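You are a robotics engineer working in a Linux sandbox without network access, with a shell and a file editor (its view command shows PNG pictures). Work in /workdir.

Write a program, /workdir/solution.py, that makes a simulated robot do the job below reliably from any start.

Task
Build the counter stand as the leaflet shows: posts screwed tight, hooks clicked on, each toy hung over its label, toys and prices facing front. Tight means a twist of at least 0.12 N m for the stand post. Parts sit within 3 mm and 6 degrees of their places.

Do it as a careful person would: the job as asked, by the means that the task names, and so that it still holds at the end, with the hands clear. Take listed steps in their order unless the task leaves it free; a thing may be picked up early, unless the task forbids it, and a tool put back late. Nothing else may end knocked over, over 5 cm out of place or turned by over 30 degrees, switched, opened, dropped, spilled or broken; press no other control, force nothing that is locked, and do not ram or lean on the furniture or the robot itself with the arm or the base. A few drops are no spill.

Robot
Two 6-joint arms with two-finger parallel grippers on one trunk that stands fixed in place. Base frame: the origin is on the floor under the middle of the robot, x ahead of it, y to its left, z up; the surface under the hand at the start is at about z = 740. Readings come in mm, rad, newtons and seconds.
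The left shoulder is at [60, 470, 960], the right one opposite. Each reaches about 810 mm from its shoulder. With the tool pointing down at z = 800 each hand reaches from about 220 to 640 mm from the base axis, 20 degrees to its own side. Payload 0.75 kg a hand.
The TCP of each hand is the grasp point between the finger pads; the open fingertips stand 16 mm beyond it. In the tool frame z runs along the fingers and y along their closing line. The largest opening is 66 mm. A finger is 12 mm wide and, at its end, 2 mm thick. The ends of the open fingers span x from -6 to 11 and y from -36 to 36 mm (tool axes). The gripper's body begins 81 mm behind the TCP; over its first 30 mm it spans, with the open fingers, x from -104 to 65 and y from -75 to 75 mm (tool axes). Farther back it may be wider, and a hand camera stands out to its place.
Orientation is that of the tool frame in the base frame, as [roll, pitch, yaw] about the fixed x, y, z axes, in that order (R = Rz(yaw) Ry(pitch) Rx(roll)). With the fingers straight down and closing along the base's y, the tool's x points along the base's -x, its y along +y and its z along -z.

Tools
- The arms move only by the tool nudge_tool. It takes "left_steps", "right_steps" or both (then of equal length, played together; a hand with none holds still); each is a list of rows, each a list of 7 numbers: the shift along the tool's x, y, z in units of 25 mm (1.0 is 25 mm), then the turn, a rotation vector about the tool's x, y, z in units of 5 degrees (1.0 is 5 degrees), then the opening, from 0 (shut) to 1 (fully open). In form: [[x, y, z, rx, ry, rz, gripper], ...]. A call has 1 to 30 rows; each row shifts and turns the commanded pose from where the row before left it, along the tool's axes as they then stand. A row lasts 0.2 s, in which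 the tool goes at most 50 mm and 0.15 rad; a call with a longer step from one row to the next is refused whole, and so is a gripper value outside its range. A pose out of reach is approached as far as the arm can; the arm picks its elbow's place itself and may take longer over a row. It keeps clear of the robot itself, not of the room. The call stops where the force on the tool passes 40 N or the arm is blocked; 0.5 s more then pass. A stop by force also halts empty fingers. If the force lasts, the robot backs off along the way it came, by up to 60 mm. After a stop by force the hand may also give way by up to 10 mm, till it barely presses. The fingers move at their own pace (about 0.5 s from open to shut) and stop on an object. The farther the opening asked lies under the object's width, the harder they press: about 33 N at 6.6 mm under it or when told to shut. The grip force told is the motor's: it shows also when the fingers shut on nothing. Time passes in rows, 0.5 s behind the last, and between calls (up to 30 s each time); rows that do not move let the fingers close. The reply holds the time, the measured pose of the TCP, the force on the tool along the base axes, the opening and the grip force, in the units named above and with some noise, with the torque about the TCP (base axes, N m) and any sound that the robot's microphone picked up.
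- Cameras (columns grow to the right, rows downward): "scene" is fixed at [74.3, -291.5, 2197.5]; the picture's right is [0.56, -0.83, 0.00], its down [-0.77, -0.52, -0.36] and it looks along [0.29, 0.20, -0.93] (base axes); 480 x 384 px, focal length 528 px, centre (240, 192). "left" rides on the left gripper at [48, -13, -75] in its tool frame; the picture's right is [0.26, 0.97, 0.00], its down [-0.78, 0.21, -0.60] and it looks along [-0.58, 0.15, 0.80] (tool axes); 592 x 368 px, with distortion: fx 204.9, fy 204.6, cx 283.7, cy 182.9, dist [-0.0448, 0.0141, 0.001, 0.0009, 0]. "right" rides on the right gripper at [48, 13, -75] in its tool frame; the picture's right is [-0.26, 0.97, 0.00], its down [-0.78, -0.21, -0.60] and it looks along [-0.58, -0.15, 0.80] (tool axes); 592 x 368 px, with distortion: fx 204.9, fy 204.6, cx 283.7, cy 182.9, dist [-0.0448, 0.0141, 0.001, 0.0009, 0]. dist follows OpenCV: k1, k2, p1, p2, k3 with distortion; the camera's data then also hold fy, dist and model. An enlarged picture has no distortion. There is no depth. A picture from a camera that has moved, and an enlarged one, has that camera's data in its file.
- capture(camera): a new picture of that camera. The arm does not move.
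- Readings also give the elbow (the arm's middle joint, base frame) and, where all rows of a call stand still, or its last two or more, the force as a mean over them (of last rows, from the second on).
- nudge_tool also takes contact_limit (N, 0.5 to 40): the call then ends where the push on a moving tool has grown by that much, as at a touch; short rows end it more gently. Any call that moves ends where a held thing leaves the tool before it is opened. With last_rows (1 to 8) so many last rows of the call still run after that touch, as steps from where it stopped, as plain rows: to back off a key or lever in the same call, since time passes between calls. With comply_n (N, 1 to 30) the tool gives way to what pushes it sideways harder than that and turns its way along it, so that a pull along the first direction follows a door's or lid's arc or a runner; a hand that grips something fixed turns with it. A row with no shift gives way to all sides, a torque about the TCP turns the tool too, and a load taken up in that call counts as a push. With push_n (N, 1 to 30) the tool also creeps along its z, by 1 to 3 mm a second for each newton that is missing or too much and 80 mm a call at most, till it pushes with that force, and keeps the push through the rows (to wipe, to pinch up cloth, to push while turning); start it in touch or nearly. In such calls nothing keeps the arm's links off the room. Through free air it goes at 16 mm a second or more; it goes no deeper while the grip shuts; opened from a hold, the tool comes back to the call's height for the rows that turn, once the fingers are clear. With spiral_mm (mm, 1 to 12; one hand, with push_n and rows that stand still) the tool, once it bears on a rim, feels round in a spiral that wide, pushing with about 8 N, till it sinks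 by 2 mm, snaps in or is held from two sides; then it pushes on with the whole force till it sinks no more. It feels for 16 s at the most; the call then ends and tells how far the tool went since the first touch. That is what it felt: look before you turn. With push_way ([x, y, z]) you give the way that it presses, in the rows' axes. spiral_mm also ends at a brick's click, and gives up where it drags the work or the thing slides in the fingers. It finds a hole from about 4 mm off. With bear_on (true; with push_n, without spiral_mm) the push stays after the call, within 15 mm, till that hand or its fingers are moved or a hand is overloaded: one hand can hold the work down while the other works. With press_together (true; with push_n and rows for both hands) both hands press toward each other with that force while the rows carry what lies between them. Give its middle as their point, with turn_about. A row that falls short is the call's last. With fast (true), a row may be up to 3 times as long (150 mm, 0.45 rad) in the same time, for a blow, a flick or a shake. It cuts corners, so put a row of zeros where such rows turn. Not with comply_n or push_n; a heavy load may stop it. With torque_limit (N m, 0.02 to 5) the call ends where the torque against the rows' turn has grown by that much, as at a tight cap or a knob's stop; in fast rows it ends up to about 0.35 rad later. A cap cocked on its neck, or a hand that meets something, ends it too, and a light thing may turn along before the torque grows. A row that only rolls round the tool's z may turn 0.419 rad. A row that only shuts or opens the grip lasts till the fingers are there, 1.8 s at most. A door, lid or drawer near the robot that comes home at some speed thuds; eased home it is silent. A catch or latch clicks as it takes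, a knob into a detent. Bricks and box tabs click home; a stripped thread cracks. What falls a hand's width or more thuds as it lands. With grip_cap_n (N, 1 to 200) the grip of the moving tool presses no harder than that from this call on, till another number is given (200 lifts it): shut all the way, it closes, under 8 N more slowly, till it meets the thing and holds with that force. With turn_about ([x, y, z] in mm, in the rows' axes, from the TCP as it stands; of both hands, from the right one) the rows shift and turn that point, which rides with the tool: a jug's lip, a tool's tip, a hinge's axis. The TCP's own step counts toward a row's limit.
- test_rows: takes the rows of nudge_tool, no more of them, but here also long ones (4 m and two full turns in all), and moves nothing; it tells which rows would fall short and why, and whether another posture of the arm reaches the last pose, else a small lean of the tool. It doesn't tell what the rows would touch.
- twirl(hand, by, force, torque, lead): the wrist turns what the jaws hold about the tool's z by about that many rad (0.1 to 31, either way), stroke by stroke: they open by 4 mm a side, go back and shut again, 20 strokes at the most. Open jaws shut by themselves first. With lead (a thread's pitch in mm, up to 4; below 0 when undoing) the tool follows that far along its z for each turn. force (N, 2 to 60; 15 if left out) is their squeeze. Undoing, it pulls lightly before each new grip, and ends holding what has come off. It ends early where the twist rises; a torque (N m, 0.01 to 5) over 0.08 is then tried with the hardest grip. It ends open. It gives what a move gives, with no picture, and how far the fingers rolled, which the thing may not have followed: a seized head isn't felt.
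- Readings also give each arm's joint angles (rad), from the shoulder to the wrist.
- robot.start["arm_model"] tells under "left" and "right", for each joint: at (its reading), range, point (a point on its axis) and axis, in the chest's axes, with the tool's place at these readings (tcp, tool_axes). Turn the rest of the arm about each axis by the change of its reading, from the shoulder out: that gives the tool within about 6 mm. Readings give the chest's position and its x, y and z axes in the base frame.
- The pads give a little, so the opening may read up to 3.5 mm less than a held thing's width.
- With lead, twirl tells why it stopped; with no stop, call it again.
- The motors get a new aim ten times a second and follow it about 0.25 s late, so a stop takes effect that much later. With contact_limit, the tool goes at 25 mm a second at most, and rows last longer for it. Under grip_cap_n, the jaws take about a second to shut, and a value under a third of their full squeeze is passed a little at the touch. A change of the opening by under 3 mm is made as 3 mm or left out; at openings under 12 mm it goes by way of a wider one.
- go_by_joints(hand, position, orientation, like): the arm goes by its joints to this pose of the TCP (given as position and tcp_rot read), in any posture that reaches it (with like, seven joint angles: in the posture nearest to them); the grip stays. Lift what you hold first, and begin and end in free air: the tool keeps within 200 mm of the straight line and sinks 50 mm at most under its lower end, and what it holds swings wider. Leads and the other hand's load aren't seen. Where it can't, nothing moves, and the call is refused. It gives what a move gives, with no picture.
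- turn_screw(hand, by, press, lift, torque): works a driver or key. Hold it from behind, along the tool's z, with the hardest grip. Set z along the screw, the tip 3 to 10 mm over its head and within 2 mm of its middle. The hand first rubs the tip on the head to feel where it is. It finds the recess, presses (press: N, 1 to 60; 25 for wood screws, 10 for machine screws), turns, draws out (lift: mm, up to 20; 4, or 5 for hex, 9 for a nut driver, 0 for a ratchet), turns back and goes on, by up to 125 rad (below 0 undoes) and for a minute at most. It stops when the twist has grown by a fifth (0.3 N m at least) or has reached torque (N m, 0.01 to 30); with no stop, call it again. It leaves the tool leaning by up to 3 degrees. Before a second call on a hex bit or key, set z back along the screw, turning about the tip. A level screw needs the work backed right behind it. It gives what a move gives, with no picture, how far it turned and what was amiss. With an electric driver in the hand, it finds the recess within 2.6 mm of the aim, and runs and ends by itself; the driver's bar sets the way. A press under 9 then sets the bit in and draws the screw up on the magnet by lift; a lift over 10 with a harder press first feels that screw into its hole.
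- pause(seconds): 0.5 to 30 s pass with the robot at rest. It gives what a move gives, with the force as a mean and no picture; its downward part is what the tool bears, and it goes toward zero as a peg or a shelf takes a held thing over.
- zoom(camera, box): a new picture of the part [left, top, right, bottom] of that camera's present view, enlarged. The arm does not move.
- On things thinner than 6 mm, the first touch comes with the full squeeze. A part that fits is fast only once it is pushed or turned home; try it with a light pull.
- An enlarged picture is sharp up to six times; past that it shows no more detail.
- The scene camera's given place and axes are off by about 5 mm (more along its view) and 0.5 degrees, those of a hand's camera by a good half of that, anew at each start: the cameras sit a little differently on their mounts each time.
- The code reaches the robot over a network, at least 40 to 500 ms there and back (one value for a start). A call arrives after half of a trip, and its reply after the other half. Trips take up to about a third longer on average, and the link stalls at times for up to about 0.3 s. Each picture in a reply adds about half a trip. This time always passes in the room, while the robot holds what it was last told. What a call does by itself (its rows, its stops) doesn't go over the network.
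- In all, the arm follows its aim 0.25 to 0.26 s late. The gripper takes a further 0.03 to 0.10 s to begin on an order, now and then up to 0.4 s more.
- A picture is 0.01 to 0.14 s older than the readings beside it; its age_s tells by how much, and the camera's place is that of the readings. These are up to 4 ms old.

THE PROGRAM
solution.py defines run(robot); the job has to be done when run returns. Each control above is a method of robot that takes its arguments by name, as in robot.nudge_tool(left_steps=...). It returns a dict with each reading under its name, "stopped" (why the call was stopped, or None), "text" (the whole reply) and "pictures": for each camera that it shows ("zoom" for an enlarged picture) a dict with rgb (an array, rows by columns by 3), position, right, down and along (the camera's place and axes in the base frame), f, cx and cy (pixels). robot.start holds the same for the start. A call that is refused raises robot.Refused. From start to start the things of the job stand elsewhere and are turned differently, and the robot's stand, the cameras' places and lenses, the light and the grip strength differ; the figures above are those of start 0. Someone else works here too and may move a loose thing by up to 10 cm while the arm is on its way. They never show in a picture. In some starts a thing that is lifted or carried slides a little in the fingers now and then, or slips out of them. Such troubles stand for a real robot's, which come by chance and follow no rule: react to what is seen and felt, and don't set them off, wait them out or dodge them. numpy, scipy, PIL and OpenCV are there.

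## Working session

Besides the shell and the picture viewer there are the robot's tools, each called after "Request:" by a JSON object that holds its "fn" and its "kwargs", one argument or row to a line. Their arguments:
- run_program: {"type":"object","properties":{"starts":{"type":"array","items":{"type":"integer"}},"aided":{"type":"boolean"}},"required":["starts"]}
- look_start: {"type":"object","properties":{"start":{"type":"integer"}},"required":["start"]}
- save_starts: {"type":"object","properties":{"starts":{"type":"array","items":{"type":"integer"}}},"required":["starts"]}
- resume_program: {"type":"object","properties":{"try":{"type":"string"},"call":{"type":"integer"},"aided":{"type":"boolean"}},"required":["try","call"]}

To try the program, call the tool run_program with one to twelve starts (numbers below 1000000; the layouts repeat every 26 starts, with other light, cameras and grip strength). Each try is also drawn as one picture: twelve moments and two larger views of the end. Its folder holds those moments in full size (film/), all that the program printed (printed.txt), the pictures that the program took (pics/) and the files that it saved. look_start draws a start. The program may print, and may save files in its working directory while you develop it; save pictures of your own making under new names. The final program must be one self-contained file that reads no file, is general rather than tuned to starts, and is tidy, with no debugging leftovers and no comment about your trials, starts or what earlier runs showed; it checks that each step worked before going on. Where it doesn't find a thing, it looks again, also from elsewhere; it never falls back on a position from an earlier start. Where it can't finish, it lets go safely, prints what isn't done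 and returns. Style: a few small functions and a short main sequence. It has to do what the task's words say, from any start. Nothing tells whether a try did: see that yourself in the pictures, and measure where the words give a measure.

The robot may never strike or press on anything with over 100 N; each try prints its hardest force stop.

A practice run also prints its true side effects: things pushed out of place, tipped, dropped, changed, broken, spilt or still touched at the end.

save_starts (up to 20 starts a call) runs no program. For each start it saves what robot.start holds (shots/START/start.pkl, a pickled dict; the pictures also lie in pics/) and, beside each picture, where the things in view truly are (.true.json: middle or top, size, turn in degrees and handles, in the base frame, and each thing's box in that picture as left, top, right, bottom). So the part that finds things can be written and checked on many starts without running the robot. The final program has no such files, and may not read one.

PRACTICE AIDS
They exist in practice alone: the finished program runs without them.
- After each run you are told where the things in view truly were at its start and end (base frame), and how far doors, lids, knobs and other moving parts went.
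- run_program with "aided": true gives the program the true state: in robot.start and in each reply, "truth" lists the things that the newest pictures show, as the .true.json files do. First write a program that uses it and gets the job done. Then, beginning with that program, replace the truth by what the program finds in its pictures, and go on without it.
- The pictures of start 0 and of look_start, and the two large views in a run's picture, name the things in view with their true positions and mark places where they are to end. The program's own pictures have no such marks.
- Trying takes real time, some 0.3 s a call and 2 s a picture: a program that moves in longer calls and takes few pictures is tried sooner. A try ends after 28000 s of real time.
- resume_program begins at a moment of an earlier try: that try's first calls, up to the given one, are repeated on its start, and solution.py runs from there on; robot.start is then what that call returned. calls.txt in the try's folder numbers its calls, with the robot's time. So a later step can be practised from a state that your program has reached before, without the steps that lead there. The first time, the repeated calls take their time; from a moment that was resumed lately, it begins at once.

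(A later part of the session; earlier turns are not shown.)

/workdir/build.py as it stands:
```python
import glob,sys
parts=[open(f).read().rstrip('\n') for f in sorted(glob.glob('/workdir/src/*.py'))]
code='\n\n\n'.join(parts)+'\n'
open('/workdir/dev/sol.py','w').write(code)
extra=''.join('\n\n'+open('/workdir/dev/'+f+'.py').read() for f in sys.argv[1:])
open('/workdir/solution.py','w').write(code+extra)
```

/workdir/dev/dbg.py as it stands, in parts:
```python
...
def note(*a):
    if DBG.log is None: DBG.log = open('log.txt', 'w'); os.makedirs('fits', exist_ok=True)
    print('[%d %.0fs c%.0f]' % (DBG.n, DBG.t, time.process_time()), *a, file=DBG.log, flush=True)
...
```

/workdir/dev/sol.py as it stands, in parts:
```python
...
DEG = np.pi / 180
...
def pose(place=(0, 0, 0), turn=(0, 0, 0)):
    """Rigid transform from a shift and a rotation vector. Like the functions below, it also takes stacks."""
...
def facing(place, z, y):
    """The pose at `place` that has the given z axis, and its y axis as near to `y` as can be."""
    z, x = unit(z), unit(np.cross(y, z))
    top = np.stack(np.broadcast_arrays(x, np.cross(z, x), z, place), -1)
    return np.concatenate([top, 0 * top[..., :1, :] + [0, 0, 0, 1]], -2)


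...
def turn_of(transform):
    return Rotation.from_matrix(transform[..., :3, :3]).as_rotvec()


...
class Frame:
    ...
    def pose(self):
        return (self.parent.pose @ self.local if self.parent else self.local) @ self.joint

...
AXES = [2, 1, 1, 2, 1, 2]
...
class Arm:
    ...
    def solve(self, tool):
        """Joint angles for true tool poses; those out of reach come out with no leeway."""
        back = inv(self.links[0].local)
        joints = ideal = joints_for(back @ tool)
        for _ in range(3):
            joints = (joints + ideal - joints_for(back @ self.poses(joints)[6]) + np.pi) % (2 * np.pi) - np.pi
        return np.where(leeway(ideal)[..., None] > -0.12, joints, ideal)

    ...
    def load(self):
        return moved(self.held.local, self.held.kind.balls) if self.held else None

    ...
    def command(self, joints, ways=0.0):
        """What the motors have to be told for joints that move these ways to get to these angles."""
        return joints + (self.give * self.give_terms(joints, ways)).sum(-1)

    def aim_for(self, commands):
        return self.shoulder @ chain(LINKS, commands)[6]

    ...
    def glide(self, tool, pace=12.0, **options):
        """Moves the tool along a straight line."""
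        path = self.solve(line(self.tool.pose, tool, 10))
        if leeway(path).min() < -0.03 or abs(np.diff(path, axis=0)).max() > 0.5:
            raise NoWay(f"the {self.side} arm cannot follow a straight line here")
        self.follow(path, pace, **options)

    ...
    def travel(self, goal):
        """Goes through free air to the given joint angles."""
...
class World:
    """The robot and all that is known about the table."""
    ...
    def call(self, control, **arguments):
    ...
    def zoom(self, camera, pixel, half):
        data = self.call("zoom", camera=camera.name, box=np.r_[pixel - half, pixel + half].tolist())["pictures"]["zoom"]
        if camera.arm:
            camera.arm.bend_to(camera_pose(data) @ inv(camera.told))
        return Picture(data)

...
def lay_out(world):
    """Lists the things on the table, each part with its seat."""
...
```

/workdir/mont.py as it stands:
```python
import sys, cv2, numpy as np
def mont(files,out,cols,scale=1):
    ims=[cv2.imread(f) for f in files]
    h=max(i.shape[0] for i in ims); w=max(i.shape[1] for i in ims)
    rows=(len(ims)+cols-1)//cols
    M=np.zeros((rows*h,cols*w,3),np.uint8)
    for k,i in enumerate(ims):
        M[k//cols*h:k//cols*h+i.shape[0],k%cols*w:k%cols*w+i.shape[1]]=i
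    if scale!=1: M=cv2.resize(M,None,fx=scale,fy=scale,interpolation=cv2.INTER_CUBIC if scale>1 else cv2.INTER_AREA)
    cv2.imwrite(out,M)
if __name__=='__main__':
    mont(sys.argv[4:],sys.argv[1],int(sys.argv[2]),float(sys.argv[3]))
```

Request:
{"fn": "run_program", "kwargs": {
  "starts": [0]
}}

```text
start 0: the program crashed; ended at 51 s after 51 calls; force stops 0; side effects: none; picture: runs/034_start0/film.png
truly, at the start (base frame, mm): stand base middle [593.0, 144.0, 752.0], turned -90.0 degrees; hook bar middle [435.0, 34.0, 765.0], turned -102.0 degrees; yellow toy card middle [371.0, 299.0, 755.0], turned 34.0 degrees; blue toy card middle [445.0, 556.0, 751.0], turned -176.0 degrees; green toy card middle [764.0, 490.0, 751.0], turned 148.0 degrees; pink toy card middle [390.0, 428.0, 757.0], turned 88.0 degrees; price ticket holder middle [372.0, -354.0, 753.0], turned 169.0 degrees; price ticket holder middle [331.0, -237.0, 753.0], turned -173.0 degrees; price ticket holder middle [416.0, -282.0, 753.0], turned 46.0 degrees; price ticket holder middle [381.0, -197.0, 753.0], turned 174.0 degrees; header sign middle [292.0, 53.0, 770.0], turned -91.0 degrees; stand post middle [585.0, 463.0, 864.0], turned -90.0 degrees; stand post middle [585.0, 387.0, 864.0], turned -90.0 degrees; display hook middle [547.0, -106.0, 750.0], turned -152.0 degrees; display hook middle [573.0, -206.0, 782.0], turned -88.0 degrees; display hook middle [575.0, -252.0, 782.0], turned -88.0 degrees
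truly, at the end (base frame, mm): stand base middle [593.0, 144.0, 752.0], turned -90.0 degrees; hook bar middle [435.0, 34.0, 765.0], turned -102.0 degrees; yellow toy card middle [371.0, 299.0, 755.0], turned 34.0 degrees; blue toy card middle [445.0, 556.0, 751.0], turned -176.0 degrees; green toy card middle [764.0, 490.0, 751.0], turned 148.0 degrees; pink toy card middle [390.0, 428.0, 757.0], turned 88.0 degrees; price ticket holder middle [372.0, -354.0, 753.0], turned 169.0 degrees; price ticket holder middle [331.0, -237.0, 753.0], turned -173.0 degrees; price ticket holder middle [416.0, -282.0, 753.0], turned 46.0 degrees; price ticket holder middle [381.0, -197.0, 753.0], turned 174.0 degrees; header sign middle [292.0, 53.0, 770.0], turned -91.0 degrees; stand post middle [585.0, 463.0, 864.0], turned -90.0 degrees; stand post middle [585.0, 387.0, 864.0], turned -90.0 degrees; display hook middle [547.0, -106.0, 750.0], turned -152.0 degrees; display hook middle [573.0, -206.0, 782.0], turned -88.0 degrees; display hook middle [575.0, -252.0, 782.0], turned -88.0 degrees
Traceback (most recent call last):
  File "solution.py", line 943, in call
    reply = getattr(self.robot, control)(**arguments)
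Refused: row 1 steps farther than a row can; nothing moved

The above exception was the direct cause of the following exception:

Traceback (most recent call last):
  File "solution.py", line 2025, in run
    r=w.call('nudge_tool',**rows)
  File "solution.py", line 1931, in <lambda>
    old = getattr(cls, name); setattr(cls, name, lambda *a, **k: f(old, *a, **k))
                                                                 ~^^^^^^^^^^^^^^
  File "solution.py", line 1936, in _
    r = old(self, control, **a); DBG.n += 1; DBG.t = r.get('t', DBG.t); DBG.reply = r
  File "solution.py", line 945, in call
    raise Mishap(str(refusal)) from refusal
<run_path>.Mishap: row 1 steps farther than a row can; nothing moved
```

```bash
cd /workdir && grep ' S ' runs/034_start0/log.txt | cut -d']' -f2-
```

```text
 S 0.0 [-0.1  0.1 -0.2 -6.  -0.9  2.4] [ 0.6  0.1  0.6  6.8 -0.6 -2. ]
 S 0.0 [-0.1  0.1 -0.3 -9.7 -0.1  3.3] [ 0.5  0.   0.5  5.8  0.2 -1. ]
 S 0.2 [-0.1  0.1 -0.4 -9.5  0.2  3.6] [ 0.3  0.   0.5  4.6 -2.1 -1.8]
 S 0.4 [ 0.   0.2 -0.3  3.5  1.2 -0.9] [ 0.3  0.   0.4  5.5 -2.2 -1.1]
 S 0.6 [-0.   0.2 -0.2 -1.8  1.5  0.2] [ 0.3  0.1  0.3 11.4 -0.3 -3.4]
 S 0.8 [ 0.1  0.2 -0.4 -5.3  2.   1.9] [ 0.3  0.1  0.4  5.6 -1.  -1.7]
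 S 1.0 [ 0.3  0.1  0.6 -1.2 -0.4  0.7] [ 0.4  0.1  0.6  0.7 -2.4  0.9]
 S 1.2 [ 0.4  0.2  0.5 -2.7  6.2  1.5] [ 0.4  0.1  0.7  2.2 -2.1  1.3]
 S 1.4 [ 0.3  0.2  0.7  4.3  3.6 -0.7] [ 0.4  0.   0.9 -1.6 -0.3  2.5]
 S 1.6 [ 0.8  0.2  1.  -3.3  1.8  2.9] [ 0.6  0.4  0.9 -0.8  0.5  2.7]
 S 1.8 [ 0.9  0.6  0.8 -1.5  1.5  2.4] [0.5 0.6 0.9 4.4 0.8 0.2]
 S 2.0 [1.1 0.7 1.1 1.5 4.8 2.4] [1.  0.9 0.9 4.1 3.7 1.6]
 S 2.2 [1.2 1.  1.4 2.5 2.7 2. ] [0.9 1.1 1.  5.  1.1 0.5]
 S 2.4 [1.2 1.1 1.7 4.5 2.4 0.8] [ 0.8  1.1  2.1  1.7 -0.3  2.4]
 S 0.0 [ 1.1  1.   1.7 -4.3  2.1  2.1] [ 1.   1.   0.8 -0.8  2.4  2. ]
 S -0.2 [ 1.   1.1  1.3 -3.3  1.9  1.3] [0.7 1.1 0.3 2.  3.  0. ]
 S -0.4 [ 1.   1.   0.9 -3.3  1.   1.5] [ 0.6  1.   0.1  5.3  2.9 -1.7]
 S -0.6 [ 0.3  0.8  0.9 -2.6  1.3  0.4] [ 0.2  0.6  0.2  0.5 -0.  -0.4]
 S -0.8 [ 0.4  0.6  0.8 -6.4  1.2  1.4] [-0.5  0.7  0.1  4.  -0.7 -2.6]
 S -1.0 [ 0.3  0.3  0.8 -0.4 -1.3 -1.6] [-0.5  0.4 -0.2  8.7  0.1 -5.1]
 S -1.2 [-0.1  0.1  0.4 -3.   0.6 -0.8] [-0.6  0.3 -0.2 -1.5  0.4 -0.4]
 S -1.4 [-0.5 -0.1 -0.3 -4.9  1.9 -0.4] [-0.9 -0.1 -0.4 -1.1 -2.6 -1.5]
 S -1.6 [-0.8 -0.2 -0.6  2.1 -0.  -3.2] [-0.7 -0.4 -0.5 -2.3 -2.4  0.3]
 S -1.8 [-0.9 -0.5 -0.6  0.2  0.1 -2.6] [-1.  -0.4 -1.3  6.1 -0.8 -4. ]
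 S -2.0 [-1.1 -0.7 -1.  -1.1 -1.  -2.6] [-1.4 -0.5 -1.4  9.3  0.2 -5.8]
 S -2.2 [-1.3 -0.6 -1.2 -3.9  0.1 -2.6] [-1.9 -1.  -1.3  2.6 -4.3 -4.4]
 S -2.4 [-1.4 -0.6 -2.2 -7.1  2.  -0.9] [-1.8 -1.  -1.6  5.4 -3.1 -4.9]
 S 0.0 [-1.7 -0.7 -1.6  6.4  1.2 -3.1] [-1.4 -1.  -1.6 -2.4  0.2  1.8]
 S 1.5 [ 0.8  0.4 -0.  -3.6  2.1  2.4] [-0.1  0.3  0.1  3.6  0.5  1.7]
 S 0.0 [ 0.9  0.4  0.2  5.7  2.3 -2.9] [-0.2  0.3  0.1  7.4 -0.6 -1.9]
 S -1.5 [  0.4   0.2  -0.5 -13.    0.4   3.7] [-0.8 -0.1 -0.2  2.3 -0.2 -1.9]
 S 0.0 [ 0.2  0.1 -0.4  4.   1.3 -1.7] [-0.9 -0.1 -0.2 -0.2 -1.6 -0. ]
 S 1.5 [ 0.1  0.4  0.1  7.   4.6 -2.5] [ 0.6  0.3 -0.  -1.2  2.2  3.9]
 S 0.0 [ 0.2  0.3  0.3 -8.6  2.3  3.1] [ 0.3  0.3 -0.   9.2  0.1 -3.7]
 S -1.5 [-0.3  0.1 -0.7 -6.3  1.8  0.5] [-1.4 -0.  -0.9  3.5 -3.2 -2.7]
 S 2.0 [0.5 0.6 0.6 0.8 3.4 1.3] [ 0.   0.8  0.4  8.8  0.  -2.1]
 S -2.0 [-1.5 -0.6 -0.4  2.1  1.7 -3.7] [-1.9 -0.7 -0.6  4.  -1.2 -3.1]
 S 2.0 [ 0.8  0.7  0.3 -2.5  5.2  3.9] [0.9 1.  0.2 1.2 2.3 2.5]
 S -2.0 [-2.2 -0.5 -1.4 -1.4  4.8 -2.3] [-1.7 -0.8 -0.8  6.7 -0.8 -5.1]
 S 1.0 [ 0.4 -0.1 -0.5 -2.9  2.6  2.7] [-0.3 -0.2 -0.2  1.5 -0.3  0.6]
 S -1.0 [ 0.2 -0.  -0.5  5.1  1.5 -4.4] [-0.5 -0.2 -0.4  1.8  1.4 -0.2]
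 S 1.0 [-0.1 -0.   0.3  4.7  1.  -1.3] [-0.3 -0.2 -0.1  3.3  1.5  0.8]
 S -1.0 [ 0.1 -0.   0.4 -5.1  2.3  0.2] [-0.8 -0.3  0.2  8.4 -1.8 -5.3]
 S 3.0 [1.9 1.7 1.1 1.8 6.3 2.8] [1.3 1.5 2.3 6.3 0.9 0.7]
```

```bash
cd /workdir && cat > dev/e1.py <<'E'
def run(robot):
    np.set_printoptions(precision=1, suppress=True, linewidth=220)
    w=World(robot); lay_out(w); w.wanted=set(); out=[]
    a,R=w.arms
    a.glide(pose(max(1100 - a.tool.pose[2, 3], 20) * Z) @ a.tool.pose, free=False)
    a.travel(a.solve(facing((640,400,1080),(1,0,-.9),Y)))
    c=a.command(a.goal); B=np.array([5,9,6,3,2.5,6])/1000; note('S',a.goal*1000)
    for s in [0,0,0,.2,.4,.6,.8,1,1.2,1.4,1.6,1.8,2,0,0,-1,-1.5,-2,0,2,0]:
        aim=a.aim_for(c+s*B); st=inv(a.aim)@aim; a.aim=aim
        r=w.call('nudge_tool',left_steps=[np.r_[st[:3,3]/25,turn_of(st)/(5*DEG),1].tolist()])
        q1=a.joints; p1=a.reading
        qr=np.delete(r['left_joint angles'],2)*np.where(np.equal(AXES,2),-1,1)
        w.zoom(a.camera,np.array([200,200]),np.array([60,40])); q2=a.joints
        note('S %4.1f'%s,'tcp',(q1-a.goal)*1e3,'jnt',(qr-a.goal)*1e3,'cam',(q2-a.goal)*1e3,r['left_position'],a.aim_for(q2)[:3,3])
    print(r['text'])
E
python build.py dbg x e1
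```

```text
(no output)
```

Request:
{"fn": "run_program", "kwargs": {
  "starts": [0],
  "aided": true
}}

```text
start 0: the program ran to its end; ended at 27 s after 45 calls; force stops 0; side effects: none; picture: runs/035_start0/film.png
truly, at the start (base frame, mm): stand base middle [593.0, 144.0, 752.0], turned -90.0 degrees; hook bar middle [435.0, 34.0, 765.0], turned -102.0 degrees; yellow toy card middle [371.0, 299.0, 755.0], turned 34.0 degrees; blue toy card middle [445.0, 556.0, 751.0], turned -176.0 degrees; green toy card middle [764.0, 490.0, 751.0], turned 148.0 degrees; pink toy card middle [390.0, 428.0, 757.0], turned 88.0 degrees; price ticket holder middle [372.0, -354.0, 753.0], turned 169.0 degrees; price ticket holder middle [331.0, -237.0, 753.0], turned -173.0 degrees; price ticket holder middle [416.0, -282.0, 753.0], turned 46.0 degrees; price ticket holder middle [381.0, -197.0, 753.0], turned 174.0 degrees; header sign middle [292.0, 53.0, 770.0], turned -91.0 degrees; stand post middle [585.0, 463.0, 864.0], turned -90.0 degrees; stand post middle [585.0, 387.0, 864.0], turned -90.0 degrees; display hook middle [547.0, -106.0, 750.0], turned -152.0 degrees; display hook middle [573.0, -206.0, 782.0], turned -88.0 degrees; display hook middle [575.0, -252.0, 782.0], turned -88.0 degrees
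truly, at the end (base frame, mm): stand base middle [593.0, 144.0, 752.0], turned -90.0 degrees; hook bar middle [435.0, 34.0, 765.0], turned -102.0 degrees; yellow toy card middle [371.0, 299.0, 755.0], turned 34.0 degrees; blue toy card middle [445.0, 556.0, 751.0], turned -176.0 degrees; green toy card middle [764.0, 490.0, 751.0], turned 148.0 degrees; pink toy card middle [390.0, 428.0, 757.0], turned 88.0 degrees; price ticket holder middle [372.0, -354.0, 753.0], turned 169.0 degrees; price ticket holder middle [331.0, -237.0, 753.0], turned -173.0 degrees; price ticket holder middle [416.0, -282.0, 753.0], turned 46.0 degrees; price ticket holder middle [381.0, -197.0, 753.0], turned 174.0 degrees; header sign middle [292.0, 53.0, 770.0], turned -91.0 degrees; stand post middle [585.0, 463.0, 864.0], turned -90.0 degrees; stand post middle [585.0, 387.0, 864.0], turned -90.0 degrees; display hook middle [547.0, -106.0, 750.0], turned -152.0 degrees; display hook middle [573.0, -206.0, 782.0], turned -88.0 degrees; display hook middle [575.0, -252.0, 782.0], turned -88.0 degrees
t: 26.6
left_position: [639.0, 403.6, 1071.7]
left_tcp_rot: [3.131, 0.82, 3.135]
left_wrist_force: [-1.5, 0.8, -2.5]
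left_moment: [0.04, -0.01, -0.04]
left_width: 66.1
left_gripper_force: 0.1
left_joint angles: [0.155, 0.276, 0.0, 1.377, -0.188, 0.684, 0.248]
left_elbow: [198.0, 449.0, 1231.8]
right_position: [276.6, -83.6, 1082.6]
right_tcp_rot: [-3.121, -0.012, -3.135]
right_wrist_force: [-1.1, -1.5, -0.6]
right_moment: [0.02, -0.05, -0.03]
right_width: 66.1
right_gripper_force: 0.1
right_joint angles: [1.059, 0.33, 0.0, 1.049, 0.002, 1.789, 1.052]
right_elbow: [135.1, -336.0, 1225.0]
left joints allow a turn about the tool's z of: [3.316, -2.793]
chest position: [0.1, 0.1, 959.9]
chest axes: [[1.0, 0.0, 0.0], [0.0, 1.0, 0.0], [0.0, 0.0, 1.0]]
```

```bash
cd /workdir && ./lg 035_start0 ' S ' 220; cat runs/035_start0/printed.txt
```

```text
3 S [-160.8 271.5 1364.1 189.6 683.3 -255.9]
5 S 0.0 tcp [1 1.4 -1.8 0.7 -3.7 3.3] jnt [-0.2 2.5 -3.1 -1.6 -1.3 5.9] cam [3.2 0.7 -0.7 -4 -4 8.9] [641.0, 400.4, 1080.5] [640.8 401.1 1080.4]
7 S 0.0 tcp [1 1.5 -1.2 0.8 -4.3 3.1] jnt [-0.2 2.5 -3.1 -1.6 -1.3 5.9] cam [3.2 0.7 -0.9 -4.1 -3.7 8.9] [641.0, 400.4, 1080.3] [640.8 401.1 1080.4]
9 S 0.0 tcp [1 1.2 -0.4 1 -4.8 2.9] jnt [-0.2 0.5 -1.1 -1.6 -1.3 5.9] cam [3.2 0.5 -0.2 -4 -3.8 8.8] [640.9, 400.4, 1080.2] [640.7 401.2 1080.3]
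11 S 0.2 tcp [0.7 1.4 4.8 -0.2 -9.5 4.3] jnt [-0.2 0.5 3.9 -1.6 -9.3 5.9] cam [2.4 1 5.5 -2.2 -10.4 6.6] [640.7, 400.0, 1078.4] [640.7 400.7 1078.4]
13 S 0.4 tcp [0.9 2.2 3.6 7 -0.6 -4.4] jnt [-0.2 0.5 3.9 5.4 -1.3 -2.1] cam [2.9 0.6 6.2 4.8 -3.4 -1.5] [640.0, 401.4, 1077.4] [639.9 402.2 1077.5]
15 S 0.6 tcp [1.1 1.5 5.7 6 0.8 -3.7] jnt [-0.2 0.5 3.9 5.4 2.7 -2.1] cam [2.8 0.8 5.3 3.9 1.2 -1.1] [639.4, 401.5, 1076.6] [639.4 402.3 1077.1]
17 S 0.8 tcp [1.4 1.7 5.3 1.9 -0.6 -2.4] jnt [-0.2 0.5 5.9 2.4 0.7 -2.1] cam [2.7 0.9 5.7 1.5 -1.3 -1.4] [639.6, 401.1, 1076.8] [639.6 401.8 1077.2]
19 S 1.0 tcp [1 2.2 4.8 4.2 2.9 -4.5] jnt [1.8 0.5 5.9 2.4 2.7 -2.1] cam [3.2 1.1 6.1 1.2 1.4 -1] [639.3, 401.3, 1076.3] [639.3 402.2 1076.5]
21 S 1.2 tcp [1.1 1.3 7.4 5.3 -0.7 -5.5] jnt [1.8 0.5 5.9 2.4 2.7 -2.1] cam [3.2 1.3 6.2 1.3 0.6 -1.1] [639.3, 401.4, 1076.2] [639.4 402.2 1076.4]
23 S 1.4 tcp [1.4 3.4 7.6 8.3 4.6 -2.9] jnt [1.8 4.5 5.9 7.4 7.7 -2.1] cam [3.6 3.1 7.1 6 5 -0.3] [638.9, 402.2, 1074.2] [639 403.2 1074.5]
25 S 1.6 tcp [1.1 3.6 7.6 10.8 2.7 -3.1] jnt [1.8 4.5 5.9 7.4 5.7 -1.1] cam [3.8 2.2 8.5 6.2 2.3 2.4] [639.2, 402.2, 1074.4] [639 403.2 1074.8]
27 S 1.8 tcp [3.4 3.8 9.5 9.1 -0.8 -0.5] jnt [3.8 4.5 9.9 7.4 0.7 0.9] cam [4.8 3.2 10.5 7.5 -1.6 1.8] [639.5, 403.2, 1073.9] [639.4 403.8 1073.9]
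29 S 2.0 tcp [4.2 5.7 11.7 5.5 5.6 8.7] jnt [3.8 6.5 10.9 5.4 7.7 7.9] cam [5.4 5.6 11.9 4.9 5.8 9.4] [638.5, 403.6, 1070.8] [638.5 404.2 1070.7]
31 S 0.0 tcp [4.6 6.4 11.8 3.6 3.7 2.1] jnt [3.8 6.5 10.9 2.4 5.7 2.9] cam [5.9 6 11.2 2.4 3.9 4.1] [638.8, 403.5, 1070.6] [638.9 404.1 1071]
33 S 0.0 tcp [4.4 6.2 10.9 4 3.8 1.7] jnt [3.8 6.5 9.9 4.4 5.7 2.9] cam [5.7 5.9 10.5 2.5 3.7 3.9] [638.9, 403.4, 1071.1] [639 403.9 1071.4]
35 S -1.0 tcp [-1.3 2.2 7.7 4.3 -0.1 -13.9] jnt [-1.2 2.5 7.9 2.4 0.7 -11.1] cam [0.7 0.4 9.5 -2.4 -3.5 -9.7] [639.1, 399.9, 1075.4] [639.1 400.2 1076]
37 S -1.5 tcp [-0.5 1.3 0.8 -11.7 -1.3 -8.7] jnt [-1.2 0.5 2.9 -7.6 -1.3 -11.1] cam [0.4 -2.2 5.1 -10.2 -4.5 -9.5] [639.9, 398.2, 1078.8] [639.4 398.9 1079.4]
39 S -2.0 tcp [-1.8 -4.4 -0.6 -11.5 -2.4 -11.4] jnt [-1.2 -4.5 -1.1 -11.6 -1.3 -11.1] cam [-0.1 -5.7 0.9 -13.7 -3.6 -8.9] [639.5, 397.5, 1082.9] [639.3 398.2 1083.1]
41 S 0.0 tcp [-2.2 -4.8 -1.8 -4.8 -1.3 -1.3] jnt [-1.2 -4.5 -1.1 -4.6 -1.3 -1.1] cam [-0.2 -5.7 -0.6 -7.4 -1.8 2.1] [639.6, 398.1, 1083.7] [639.5 399 1083.7]
43 S 2.0 tcp [5.7 2.6 14 9.6 0.9 9.8] jnt [5.8 2.5 12.9 7.4 2.7 11.9] cam [7.8 2.6 14.6 8.7 1.8 13.2] [638.6, 404.8, 1072.4] [638.5 406 1071.9]
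45 S 0.0 tcp [6 5.1 11.5 -1.3 1.4 7.7] jnt [5.8 4.5 12.9 -1.6 0.7 7.9] cam [7.1 4.3 13.3 -3 -1.8 8.6] [639.0, 403.6, 1071.7] [639.1 403.9 1071.7]
t: 26.6
left_position: [639.0, 403.6, 1071.7]
left_tcp_rot: [3.131, 0.82, 3.135]
left_wrist_force: [-1.5, 0.8, -2.5]
left_moment: [0.04, -0.01, -0.04]
left_width: 66.1
left_gripper_force: 0.1
left_joint angles: [0.155, 0.276, 0.0, 1.377, -0.188, 0.684, 0.248]
left_elbow: [198.0, 449.0, 1231.8]
right_position: [276.6, -83.6, 1082.6]
right_tcp_rot: [-3.121, -0.012, -3.135]
right_wrist_force: [-1.1, -1.5, -0.6]
right_moment: [0.02, -0.05, -0.03]
right_width: 66.1
right_gripper_force: 0.1
right_joint angles: [1.059, 0.33, 0.0, 1.049, 0.002, 1.789, 1.052]
right_elbow: [135.1, -336.0, 1225.0]
left joints allow a turn about the tool's z of: [3.316, -2.793]
chest position: [0.1, 0.1, 959.9]
chest axes: [[1.0, 0.0, 0.0], [0.0, 1.0, 0.0], [0.0, 0.0, 1.0]]
```

```bash
cd /workdir && ls runs/035_start0/pics | head -5; cat > tmp/t.py <<'E'
import glob,json,cv2,numpy as np
np.set_printoptions(precision=1,suppress=True)
fs=sorted(glob.glob('/workdir/runs/035_start0/pics/*zoom*.png'))
im0=cv2.imread(fs[0],0).astype('f4'); d0=json.load(open(fs[0][:-3]+'json'))
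R=lambda d:np.array([d['right'],d['down'],d['along']])
ray=R(d0).T@np.array([(296-d0['cx'])/d0['f'],(184-d0['cy'])/d0['f'],1]); P=d0['position']+ray*(740-d0['position'][2])/ray[2]
print(P,d0['f'])
for f in fs:
    d=json.load(open(f[:-3]+'json')); s=R(d)@(P-d['position'])
    print(f[-14:],s[:2]/s[2]*d['f']+[d['cx']-296,d['cy']-184],np.array(cv2.phaseCorrelate(im0,cv2.imread(f,0).astype('f4'))[0]))
E
python tmp/t.py; python mont.py tmp/m.png 2 .6 $(ls runs/035_start0/pics/*zoom*.png | head -2)
```

```text
000_left.json
000_left.png
000_right.json
000_right.png
000_scene.json
[-6424.8  1954.1   740. ] 932.6
s/006_zoom.png [0.1 0. ] [0.  0.5]
s/008_zoom.png [-0.   0.2] [0.  0.5]
s/010_zoom.png [-0.2  0.4] [-0.   0.5]
s/012_zoom.png [ 0.8 -0.2] [0.  0.5]
s/014_zoom.png [-7.8  4.8] [0.  0.5]
s/017_zoom.png [-9.4  8.6] [-0.   0.5]
s/019_zoom.png [-8.8  6.3] [-0.   0.5]
s/021_zoom.png [-10.4   9.3] [0.  0.5]
s/023_zoom.png [-10.2   8.9] [-0.   0.5]
s/025_zoom.png [-11.9  16.3] [-0.   0.5]
s/027_zoom.png [-9.  14.9] [-0.   0.5]
s/030_zoom.png [-9.3 13.9] [0.  0.5]
s/032_zoom.png [-8.7 26.4] [-0.   0.5]
s/034_zoom.png [-12.6  22.4] [-0.   0.5]
s/036_zoom.png [-12.3  21.6] [-0.1  0.5]
s/038_zoom.png [-13.3   4.9] [-0.   0.5]
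s/040_zoom.png [-11.7  -3.2] [0.  0.5]
s/043_zoom.png [-9.6 -9.6] [0.  0.5]
s/045_zoom.png [-1.4 -5.5] [0.  0.4]
s/047_zoom.png [-6.1 23.5] [-0.   0.5]
s/049_zoom.png [-8.8 18.1] [0.  0.5]
```

View /workdir/tmp/m.png

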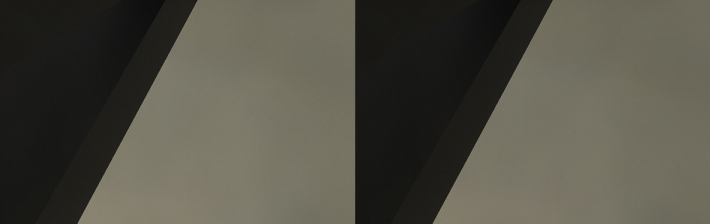

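```bash
cd /workdir && cat > tmp/t.py <<'E'
import glob,json,cv2,numpy as np
np.set_printoptions(precision=1,suppress=True)
fs=sorted(glob.glob('/workdir/runs/035_start0/pics/*zoom*.png'))
d0=json.load(open(fs[0][:-3]+'json'))
R=lambda d:np.array([d['right'],d['down'],d['along']])
ray=R(d0).T@np.array([(230-d0['cx'])/d0['f'],(184-d0['cy'])/d0['f'],1]); P=d0['position']+ray*450
e0=None
for f in fs:
    d=json.load(open(f[:-3]+'json')); s=R(d)@(P-d['position']); im=cv2.imread(f,0).astype('f4')
    e=(1-((im[100:270,120:340]-45)/60).clip(0,1)).sum(1).mean(); e0=e0 or e
    u=s[:2]/s[2]*d['f']+[d['cx']-230,d['cy']-184]
    print(f[-14:],round(u@[1,.546],1),round(e-e0,1))
E
python tmp/t.py
```

```text
s/006_zoom.png 0.1 0.0
s/008_zoom.png 0.1 0.1
s/010_zoom.png 0.2 0.0
s/012_zoom.png 3.1 -0.0
s/014_zoom.png -4.7 0.0
s/017_zoom.png -3.9 0.0
s/019_zoom.png -3.8 0.1
s/021_zoom.png -4.1 0.0
s/023_zoom.png -4.2 0.1
s/025_zoom.png -2.8 0.0
s/027_zoom.png -1.0 0.0
s/030_zoom.png -2.6 3.2
s/032_zoom.png 5.6 0.0
s/034_zoom.png -0.5 0.1
s/036_zoom.png -0.7 1.3
s/038_zoom.png -4.1 -0.1
s/040_zoom.png -6.4 0.1
s/043_zoom.png -8.2 0.1
s/045_zoom.png -0.2 0.0
s/047_zoom.png 2.1 0.1
s/049_zoom.png 0.4 0.1
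```

```bash
cd /workdir && sed -i 's/np.array(\[200,200\]),np.array(\[60,40\])/np.array([285,130]),np.array([90,56])/; s/facing((640,400,1080),(1,0,-.9),Y)/facing((520,200,1000),(.7,-.3,-.9),Y)/' dev/e1.py && python build.py dbg x e1
cat > tmp/t.py <<'E'
import glob,json,cv2,numpy as np
np.set_printoptions(precision=1,suppress=True)
fs=sorted(glob.glob('/workdir/runs/036_start0/pics/*zoom*.png'))
im0=cv2.imread(fs[0],0); d0=json.load(open(fs[0][:-3]+'json'))
R=lambda d:np.array([d['right'],d['down'],d['along']])
p0=cv2.goodFeaturesToTrack(im0,40,.1,8); u=p0[:,0]
ray=np.c_[(u-[d0['cx'],d0['cy']])/d0['f'],np.ones(len(u))]@R(d0); P=d0['position']+ray*(750-d0['position'][2])/ray[:,2:]
print(len(P),d0['f'])
for f in fs:
    d=json.load(open(f[:-3]+'json')); s=(P-d['position'])@R(d).T
    p1=cv2.calcOpticalFlowPyrLK(im0,cv2.imread(f,0),p0,None)[0][:,0]
    a=np.median(s[:,:2]/s[:,2:]*d['f']+[d['cx'],d['cy']]-u,0)/d['f']*1e3; b=np.median(p1-u,0)/d['f']*1e3
    print(f[-14:],a,b,b-a)
E
```

```text
(no output)
```

Request:
{"fn": "run_program", "kwargs": {
  "starts": [0],
  "aided": true
}}

```text
start 0: the program ran to its end; ended at 26 s after 45 calls; force stops 0; side effects: none; picture: runs/036_start0/film.png
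truly, at the start (base frame, mm): stand base middle [593.0, 144.0, 752.0], turned -90.0 degrees; hook bar middle [435.0, 34.0, 765.0], turned -102.0 degrees; yellow toy card middle [371.0, 299.0, 755.0], turned 34.0 degrees; blue toy card middle [445.0, 556.0, 751.0], turned -176.0 degrees; green toy card middle [764.0, 490.0, 751.0], turned 148.0 degrees; pink toy card middle [390.0, 428.0, 757.0], turned 88.0 degrees; price ticket holder middle [372.0, -354.0, 753.0], turned 169.0 degrees; price ticket holder middle [331.0, -237.0, 753.0], turned -173.0 degrees; price ticket holder middle [416.0, -282.0, 753.0], turned 46.0 degrees; price ticket holder middle [381.0, -197.0, 753.0], turned 174.0 degrees; header sign middle [292.0, 53.0, 770.0], turned -91.0 degrees; stand post middle [585.0, 463.0, 864.0], turned -90.0 degrees; stand post middle [585.0, 387.0, 864.0], turned -90.0 degrees; display hook middle [547.0, -106.0, 750.0], turned -152.0 degrees; display hook middle [573.0, -206.0, 782.0], turned -88.0 degrees; display hook middle [575.0, -252.0, 782.0], turned -88.0 degrees
truly, at the end (base frame, mm): stand base middle [593.0, 144.0, 752.0], turned -90.0 degrees; hook bar middle [435.0, 34.0, 765.0], turned -102.0 degrees; yellow toy card middle [371.0, 299.0, 755.0], turned 34.0 degrees; blue toy card middle [445.0, 556.0, 751.0], turned -176.0 degrees; green toy card middle [764.0, 490.0, 751.0], turned 148.0 degrees; pink toy card middle [390.0, 428.0, 757.0], turned 88.0 degrees; price ticket holder middle [372.0, -354.0, 753.0], turned 169.0 degrees; price ticket holder middle [331.0, -237.0, 753.0], turned -173.0 degrees; price ticket holder middle [416.0, -282.0, 753.0], turned 46.0 degrees; price ticket holder middle [381.0, -197.0, 753.0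], turned 174.0 degrees; header sign middle [292.0, 53.0, 770.0], turned -91.0 degrees; stand post middle [585.0, 463.0, 864.0], turned -90.0 degrees; stand post middle [585.0, 387.0, 864.0], turned -90.0 degrees; display hook middle [547.0, -106.0, 750.0], turned -152.0 degrees; display hook middle [573.0, -206.0, 782.0], turned -88.0 degrees; display hook middle [575.0, -252.0, 782.0], turned -88.0 degrees
t: 25.7
left_position: [519.3, 204.0, 993.8]
left_tcp_rot: [-2.899, 0.647, 3.14]
left_wrist_force: [-0.3, 1.2, -0.5]
left_moment: [0.05, -0.02, -0.02]
left_width: 66.1
left_gripper_force: 0.1
left_joint angles: [0.567, 0.209, 0.0, 1.676, -0.199, 0.588, 0.609]
left_elbow: [161.9, 404.9, 1241.1]
right_position: [276.4, -83.7, 1082.7]
right_tcp_rot: [-3.121, -0.012, -3.135]
right_wrist_force: [-0.4, -1.6, -1.2]
right_moment: [-0.01, -0.01, 0.02]
right_width: 66.1
right_gripper_force: 0.0
right_joint angles: [1.059, 0.33, 0.0, 1.049, 0.002, 1.789, 1.052]
right_elbow: [135.1, -336.1, 1224.9]
left joints allow a turn about the tool's z of: [3.665, -2.443]
chest position: [0.1, 0.1, 959.9]
chest axes: [[1.0, 0.0, 0.0], [0.0, 1.0, 0.0], [0.0, 0.0, 1.0]]
```

```bash
cd /workdir && python tmp/t.py > tmp/o1; ./lg 036_start0 ' S ' 220 | sed -E 's/tcp.*jnt//; s/cam.*//' | paste - tmp/o1
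```

```text
3 S [-570.7 204.7 1667.9 195.1 582.2 -606.8]	3 660.7
5 S 0.0  [-0.3 1.3 -2.9 -7.1 2.8 7.8] 	s/006_zoom.png [ 0. -0.] [0. 0.] [-0.  0.]
7 S 0.0  [-0.3 1.3 -2.9 -7.1 2.8 7.8] 	s/008_zoom.png [ 0.1 -0.3] [ 0.  -0.4] [-0.1 -0.1]
9 S 0.0  [-0.3 1.3 -2.9 -7.1 2.8 7.8] 	s/010_zoom.png [ 0.2 -0.3] [ 0.1 -0.4] [-0.1 -0.1]
11 S 0.2  [-0.3 1.3 -2.9 -8.1 2.8 7.8] 	s/012_zoom.png [1.4 0.1] [ 0.2 -0.3] [-1.1 -0.4]
13 S 0.4  [-0.3 1.3 -2.9 1.9 0.8 9.8] 	s/014_zoom.png [ 2.6 -9.3] [-0.  -5.1] [-2.6  4.2]
15 S 0.6  [-0.3 1.3 -0.9 1.9 -1.2 7.8] 	s/017_zoom.png [ 2.8 -9.1] [-0. -5.] [-2.8  4.1]
17 S 0.8  [-0.3 1.3 2.1 10.9 -3.2 -0.2] 	s/019_zoom.png [-5.9 -8.3] [ 0.  -3.9] [5.9 4.4]
19 S 1.0  [1.7 1.3 4.1 -5.1 -3.2 9.8] 	s/021_zoom.png [-4.7  3. ] [-1.3  2.9] [ 3.4 -0.1]
21 S 1.2  [1.7 1.3 4.1 -0.1 5.8 9.8] 	s/023_zoom.png [-14.5   3.3] [-3.2  6.6] [11.3  3.3]
23 S 1.4  [3.7 1.3 4.1 -1.1 2.8 11.8] 	s/025_zoom.png [-12.6   1.6] [-2.   4.3] [10.7  2.7]
25 S 1.6  [3.7 3.3 6.1 -1.1 0.8 11.8] 	s/027_zoom.png [-15.    3.1] [-3.2  6.7] [11.9  3.6]
27 S 1.8  [5.7 4.3 9.1 5.9 0.8 9.8] 	s/030_zoom.png [-23.4   3.7] [-4.4  8.6] [19.1  4.8]
29 S 2.0  [6.7 4.3 9.1 10.9 2.8 6.8] 	s/032_zoom.png [-26.8   3.6] [-4.2 10. ] [22.6  6.3]
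31 S 0.0  [5.7 4.3 9.1 5.9 2.8 4.8] 	s/034_zoom.png [-22.3   6.1] [-4.9 11.2] [17.5  5.1]
33 S 0.0  [5.7 4.3 9.1 3.9 -4.2 4.8] 	s/036_zoom.png [-19.1   4.7] [-4.3  6.4] [14.8  1.7]
35 S -1.0  [1.7 4.3 1.1 -1.1 2.8 -6.2] 	s/038_zoom.png [-4.8 -3.3] [-0.   0.4] [4.8 3.7]
37 S -1.5  [-3.3 -2.7 -2.9 1.9 0.8 -13.2] 	s/040_zoom.png [ 3.8 -6.3] [ 1.8 -4. ] [-2.   2.3]
39 S -2.0  [-3.3 -5.7 -2.9 -10.1 -3.2 -11.2] 	s/043_zoom.png [ 9.3 -4.8] [ 2.5 -5.8] [-6.7 -1. ]
41 S 0.0  [-3.3 -5.7 -2.9 -8.1 -1.2 4.8] 	s/045_zoom.png [13.3 -8.2] [  5.2 -10. ] [-8.1 -1.8]
43 S 2.0  [3.7 4.3 4.1 12.9 3.8 -2.2] 	s/047_zoom.png [-23.8   1.2] [-3.7  4.9] [20.1  3.6]
45 S 0.0  [3.7 4.3 8.1 3.9 5.8 -2.2] 	s/049_zoom.png [-28.   11.6] [-3.6 12.4] [24.5  0.8]
```

```bash
cd /workdir && ./lg 033_start0 'move|STEP|GRIP|PICK|_bar' 175 1008 1025; ./lg 033_start0 'move|STEP|GRIP|PICK|_bar' 175 1049 1054; ./lg 033_start0 'move|STEP|GRIP|PICK' 175 1076 1095;  ./lg 033_start0 'move|STEP|GRIP|PICK|_price' 175 2510 2517; ./lg 033_start0 'move|STEP|GRIP|PICK|_post' 175 341 346; cd runs/033_start0/fits; python /workdir/mont.py /workdir/tmp/m.png 3 .9 102[23]_?_bar.jpg 1052_?_bar.jpg 251[56]_?_price*.jpg 0344_?_post.jpg
```

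```text
1008 move l 2 1.6s tcp [595.5 128.5 984] miss [1 1.9 -3.3] dq [4 2.9 2.1 0.2 -4.3 1.4] F [-0.2 0.1 -2.3] w 21.7
1009 move l 2 1.6s tcp [595.4 128.1 984.5] miss [0.9 1.4 -2.8] dq [3.1 2.4 0.9 -1.9 -5 -1.4] F [-1.2 1.8 -2.8] w 21.7
1010 move l 2 1.5s tcp [595.3 127.4 984.9] miss [0.9 0.7 -2.5] dq [2.7 3 0 1.3 -4.4 3.6] F [0.6 0 -3.3] w 21.7
1011 move l 2 1.6s tcp [595.3 128.3 984.4] miss [0.8 1.6 -2.9] dq [2.1 2 0.3 -8.5 -5.2 -0.5] F [-0.2 -0.5 -3.6] w 21.7
1012 fit r_bar ok 0.79 sur 0.6 inno [0 -0.5 0 0 0 0.1] at [612.5 122.1 997.9]
1013 fit l_bar ok 0.77 sur 0.3 inno [-0.1 0.2 -0.1 0 0.1 0.1] at [612.5 122.2 997.5]
1014 fit s_bar ok 0.78 sur 2.2 inno [-0.8 0.3 0.6 0 0.1 -0.1] at [613.1 122.8 997.5]
1015 fit r_bar ok 0.73 sur 1.4 inno [0.8 -0.2 0.2 -0.1 0 0] at [612.9 122.5 997.7]
1016 fit l_bar ok 0.68 sur 0.1 inno [0.1 -0.2 0 0 0 0.1] at [612.9 122.4 997.8]
1017 fit s_bar ok 0.81 sur 0.7 inno [0.5 0 -0.1 0 0 -0.1] at [612.7 122.3 997.8]
1018 move l 2 2.9s tcp [594.2 126.2 986.1] miss [-0.2 -0.4 -1.2] dq [-0.7 0.9 -0.1 -2.7 -3 1.9] F [0.2 -0.4 -3.2] w 21.7
1019 move l 2 1.7s tcp [594.3 127.1 986.2] miss [-0.1 0.5 -1.2] dq [-1 0.7 -0.1 -8.8 -0.2 1.1] F [-0.3 0.9 -2.9] w 21.7
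1020 move l 2 1.6s tcp [594.2 126.4 987.4] miss [-0.3 -0.2 0.1] dq [-0.4 0.1 0.9 2.2 2 -0.4] F [-0.1 -0.8 -3.1] w 21.7
1021 move l 4 2.4s tcp [594.3 126.6 975.8] miss [-0.1 0.1 8.4] dq [-0.2 -9.9 -0.7 5.6 9.1 1.7] F [-4.7 3.3 1.7] w 21.7
1022 fit r_bar ok 0.80 sur 0.1 inno [-0.1 -1 0.1 -0.1 0 -0.1] at [610.6 120.3 989.9]
1023 fit l_bar ok 0.67 sur 0.6 inno [0.2 0.7 0 -0.2 0.1 0.2] at [610.8 120.7 989.6]
1023 STEP ([[-0.8, -1.0, 70.6], [-0.8, -0.8, 70.4]], [1.0, 0.0, 0.0]) [-4.7 3.3 1.7]
1024 move l 3 2.3s tcp [594.6 125.5 981.4] miss [-0.3 -0.6 -5.5] dq [-0.2 7.2 1.7 2.4 -3.4 3.1] F [0.4 -1.3 -4.1] w 21.7
1025 move l 3 1.8s tcp [594 124.8 992.2] miss [-0.9 -1.2 -5] dq [-1.4 5.8 3.4 4.1 -2.5 -0.4] F [0.7 -0.6 -3.4] w 21.7
1049 fit l_bar ok 0.69 sur 0.0 inno [0 0.1 0 0 0 0] at [612.1 120.8 1000.3]
1050 fit s_bar ok 0.79 sur 0.3 inno [0.3 0.2 0 0 0 0] at [612.2 120.7 1000.3]
1051 move l 3 3.2s tcp [593.5 126.3 972.4] miss [-1.3 -0.1 5.2] dq [-3.1 -9.1 2.6 -4.3 5.3 -8.4] F [-4.7 4 -0.4] w 21.7
1052 fit r_bar ok 0.81 sur 0.1 inno [-0.2 0.2 0 -0.1 -0.3 0.3] at [610.9 120.4 986.4]
1053 fit l_bar ok 0.67 sur 0.2 inno [0.1 -0.1 0 -0.2 -0.1 -0.2] at [611 120.8 986.3]
1053 STEP ([[0.5, -2.3, 63.3], [0.4, 0.2, 71.0]], [0.2, -1.3, 0.4]) [-4.7 4 -0.4]
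1054 move l 3 2.2s tcp [594.6 126.2 982.7] miss [-0.2 -0.6 -4.4] dq [-1.6 6.7 -0.6 -4.1 -1.1 2.7] F [1.7 -1.2 -3.4] w 21.7
1080 move l 3 3.2s tcp [593.2 125.6 968.6] miss [-1.6 -0.5 1.5] dq [-3.7 -5.7 3.6 -7.4 -0.1 -3.8] F [-5.3 3.4 -0.6] w 21.7
1082 STEP ([[-0.4, -2.0, 61.4], [-0.4, -0.8, 65.4]], [-0.6, -0.7, 0.2]) [-5.3 3.4 -0.6]
1083 move l 5 3.3s tcp [593.3 125.3 933.8] miss [-1.2 0.2 -1.2] dq [-0.1 -1.9 6.8 4.5 -0.7 -5.4] F [-2.7 1 -2.8] w 21.7
1085 STEP ([[0.2, -2.6, 28.8], [0.2, -1.4, 28.9]], [0.5, -0.0, 0.2]) [-2.7 1 -2.8]
1086 move l 4 3.0s tcp [594 125.6 905.5] miss [-1.9 -0.1 0.5] dq [-2.1 -3.4 7.9 3.4 5.9 -3.7] F [-2.7 1.9 -1.7] w 21.7
1088 STEP ([[0.2, -1.9, 0.2], [0.2, -2.6, 0.9]], [0.1, -0.1, -0.1]) [-2.7 1.9 -1.7]
1090 move l 6 2.2s tcp [549.5 134.4 907.6] miss [-0.1 0.1 3] dq [0.6 -5 2.4 4.1 3.2 -5.7] F [-0.5 0.4 -0.6] w 35.7
1093 move l 3 10.3s tcp [40 250.4 1129.3] miss [-0.6 0.3 9.1] dq [-8.5 -1.3 -30.2 6.8 19.9 -10.1] F [-0.2 1 1.1] w 35.7
1095 move r 2 5.3s tcp [568.9 -58.3 852.1] miss [-0.4 4.3 6.2] dq [5.4 -1.9 -16 0.1 12 12.4] F [-2.5 -2.5 -0.2] w 37.1
2510 move l 2 1.6s tcp [455.3 147.2 956.9] miss [0.8 -0.8 0.1] dq [-1.2 4.9 -5.5 -3.1 4.5 0.9] F [0.9 -0.9 -0.7] w 51.1
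2511 fit r_price_holder ok 0.94 sur 0.1 inno [-0.3 0 0 0 0 0] at [466.1 142.1 959.9]
2512 fit l_price_holder ok 0.96 sur 0.1 inno [0.1 0.2 0 0 0 0] at [466.2 142.3 959.7]
2513 fit s_price_holder ok 0.98 sur 0.5 inno [0 0.1 0 -0.2 0 0.1] at [466.2 142.2 959.7]
2514 move l 4 3.1s tcp [455.2 147.3 944.5] miss [0 -1 8.6] dq [-4.1 -8.3 -4.9 -6 16.1 4.8] F [-3.8 2.7 4.4] w 51.1
2515 fit r_price_holder ok 0.94 sur 0.0 inno [0.2 -0.2 0.1 -0.2 0 -0.1] at [465.9 142.1 947.8]
2516 fit l_price_holder ok 0.98 sur 0.1 inno [0.1 0.2 -0.1 0.1 0 0.1] at [465.5 142.2 947.8]
2516 STEP ([[0.5, 0.4, 8.1]], [1.4, -0.1, 0.3]) [-3.8 2.7 4.4]
2517 move l 3 2.3s tcp [454.5 149.6 957.4] miss [0.1 1.7 0.8] dq [2.1 -3.2 3.5 -1 1.9 -5.3] F [0.3 1.3 0.2] w 51.1
341 move l 2 1.6s tcp [640.2 -34.6 889] miss [-0.5 -1.8 1.1] dq [-2.1 1.8 -4.7 6.1 -0.6 -5.3] F [0.5 -0.4 -2.4] w 18.5
342 move l 2 1.6s tcp [640.1 -33.6 886.9] miss [-0.7 -0.8 -0.9] dq [-1.9 2.4 -2.9 -8.9 2.8 9.9] F [-1.3 1 -0.5] w 18.5
343 move l 3 2.4s tcp [641.3 -35.1 883.9] miss [0.6 -2.2 12.1] dq [-1.7 -12.1 -6.8 -5.7 1.4 3.6] F [0.2 -1.2 -0.9] w 18.5
344 fit r_post ok 0.85 sur 0.6 inno [-0.1 0.1 0 -1.1 1.5 -0.2] at [644.6 -37.1 875.1]
345 fit l_post ok 0.88 sur 0.7 inno [0 -0.3 0 -0.3 -0.4 0.2] at [644.3 -36.8 875.5]
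345 STEP ([[0.7, -0.8, 13.8]], [-0.6, 0.4, -0.0]) [0.2 -1.2 -0.9]
346 move l 2 2.0s tcp [641.5 -34.8 883.8] miss [-0.1 -0.5 -3.9] dq [-0.3 8.5 -5.9 -3.7 -0.7 2.5] F [2 -3 -3.6] w 18.5
```

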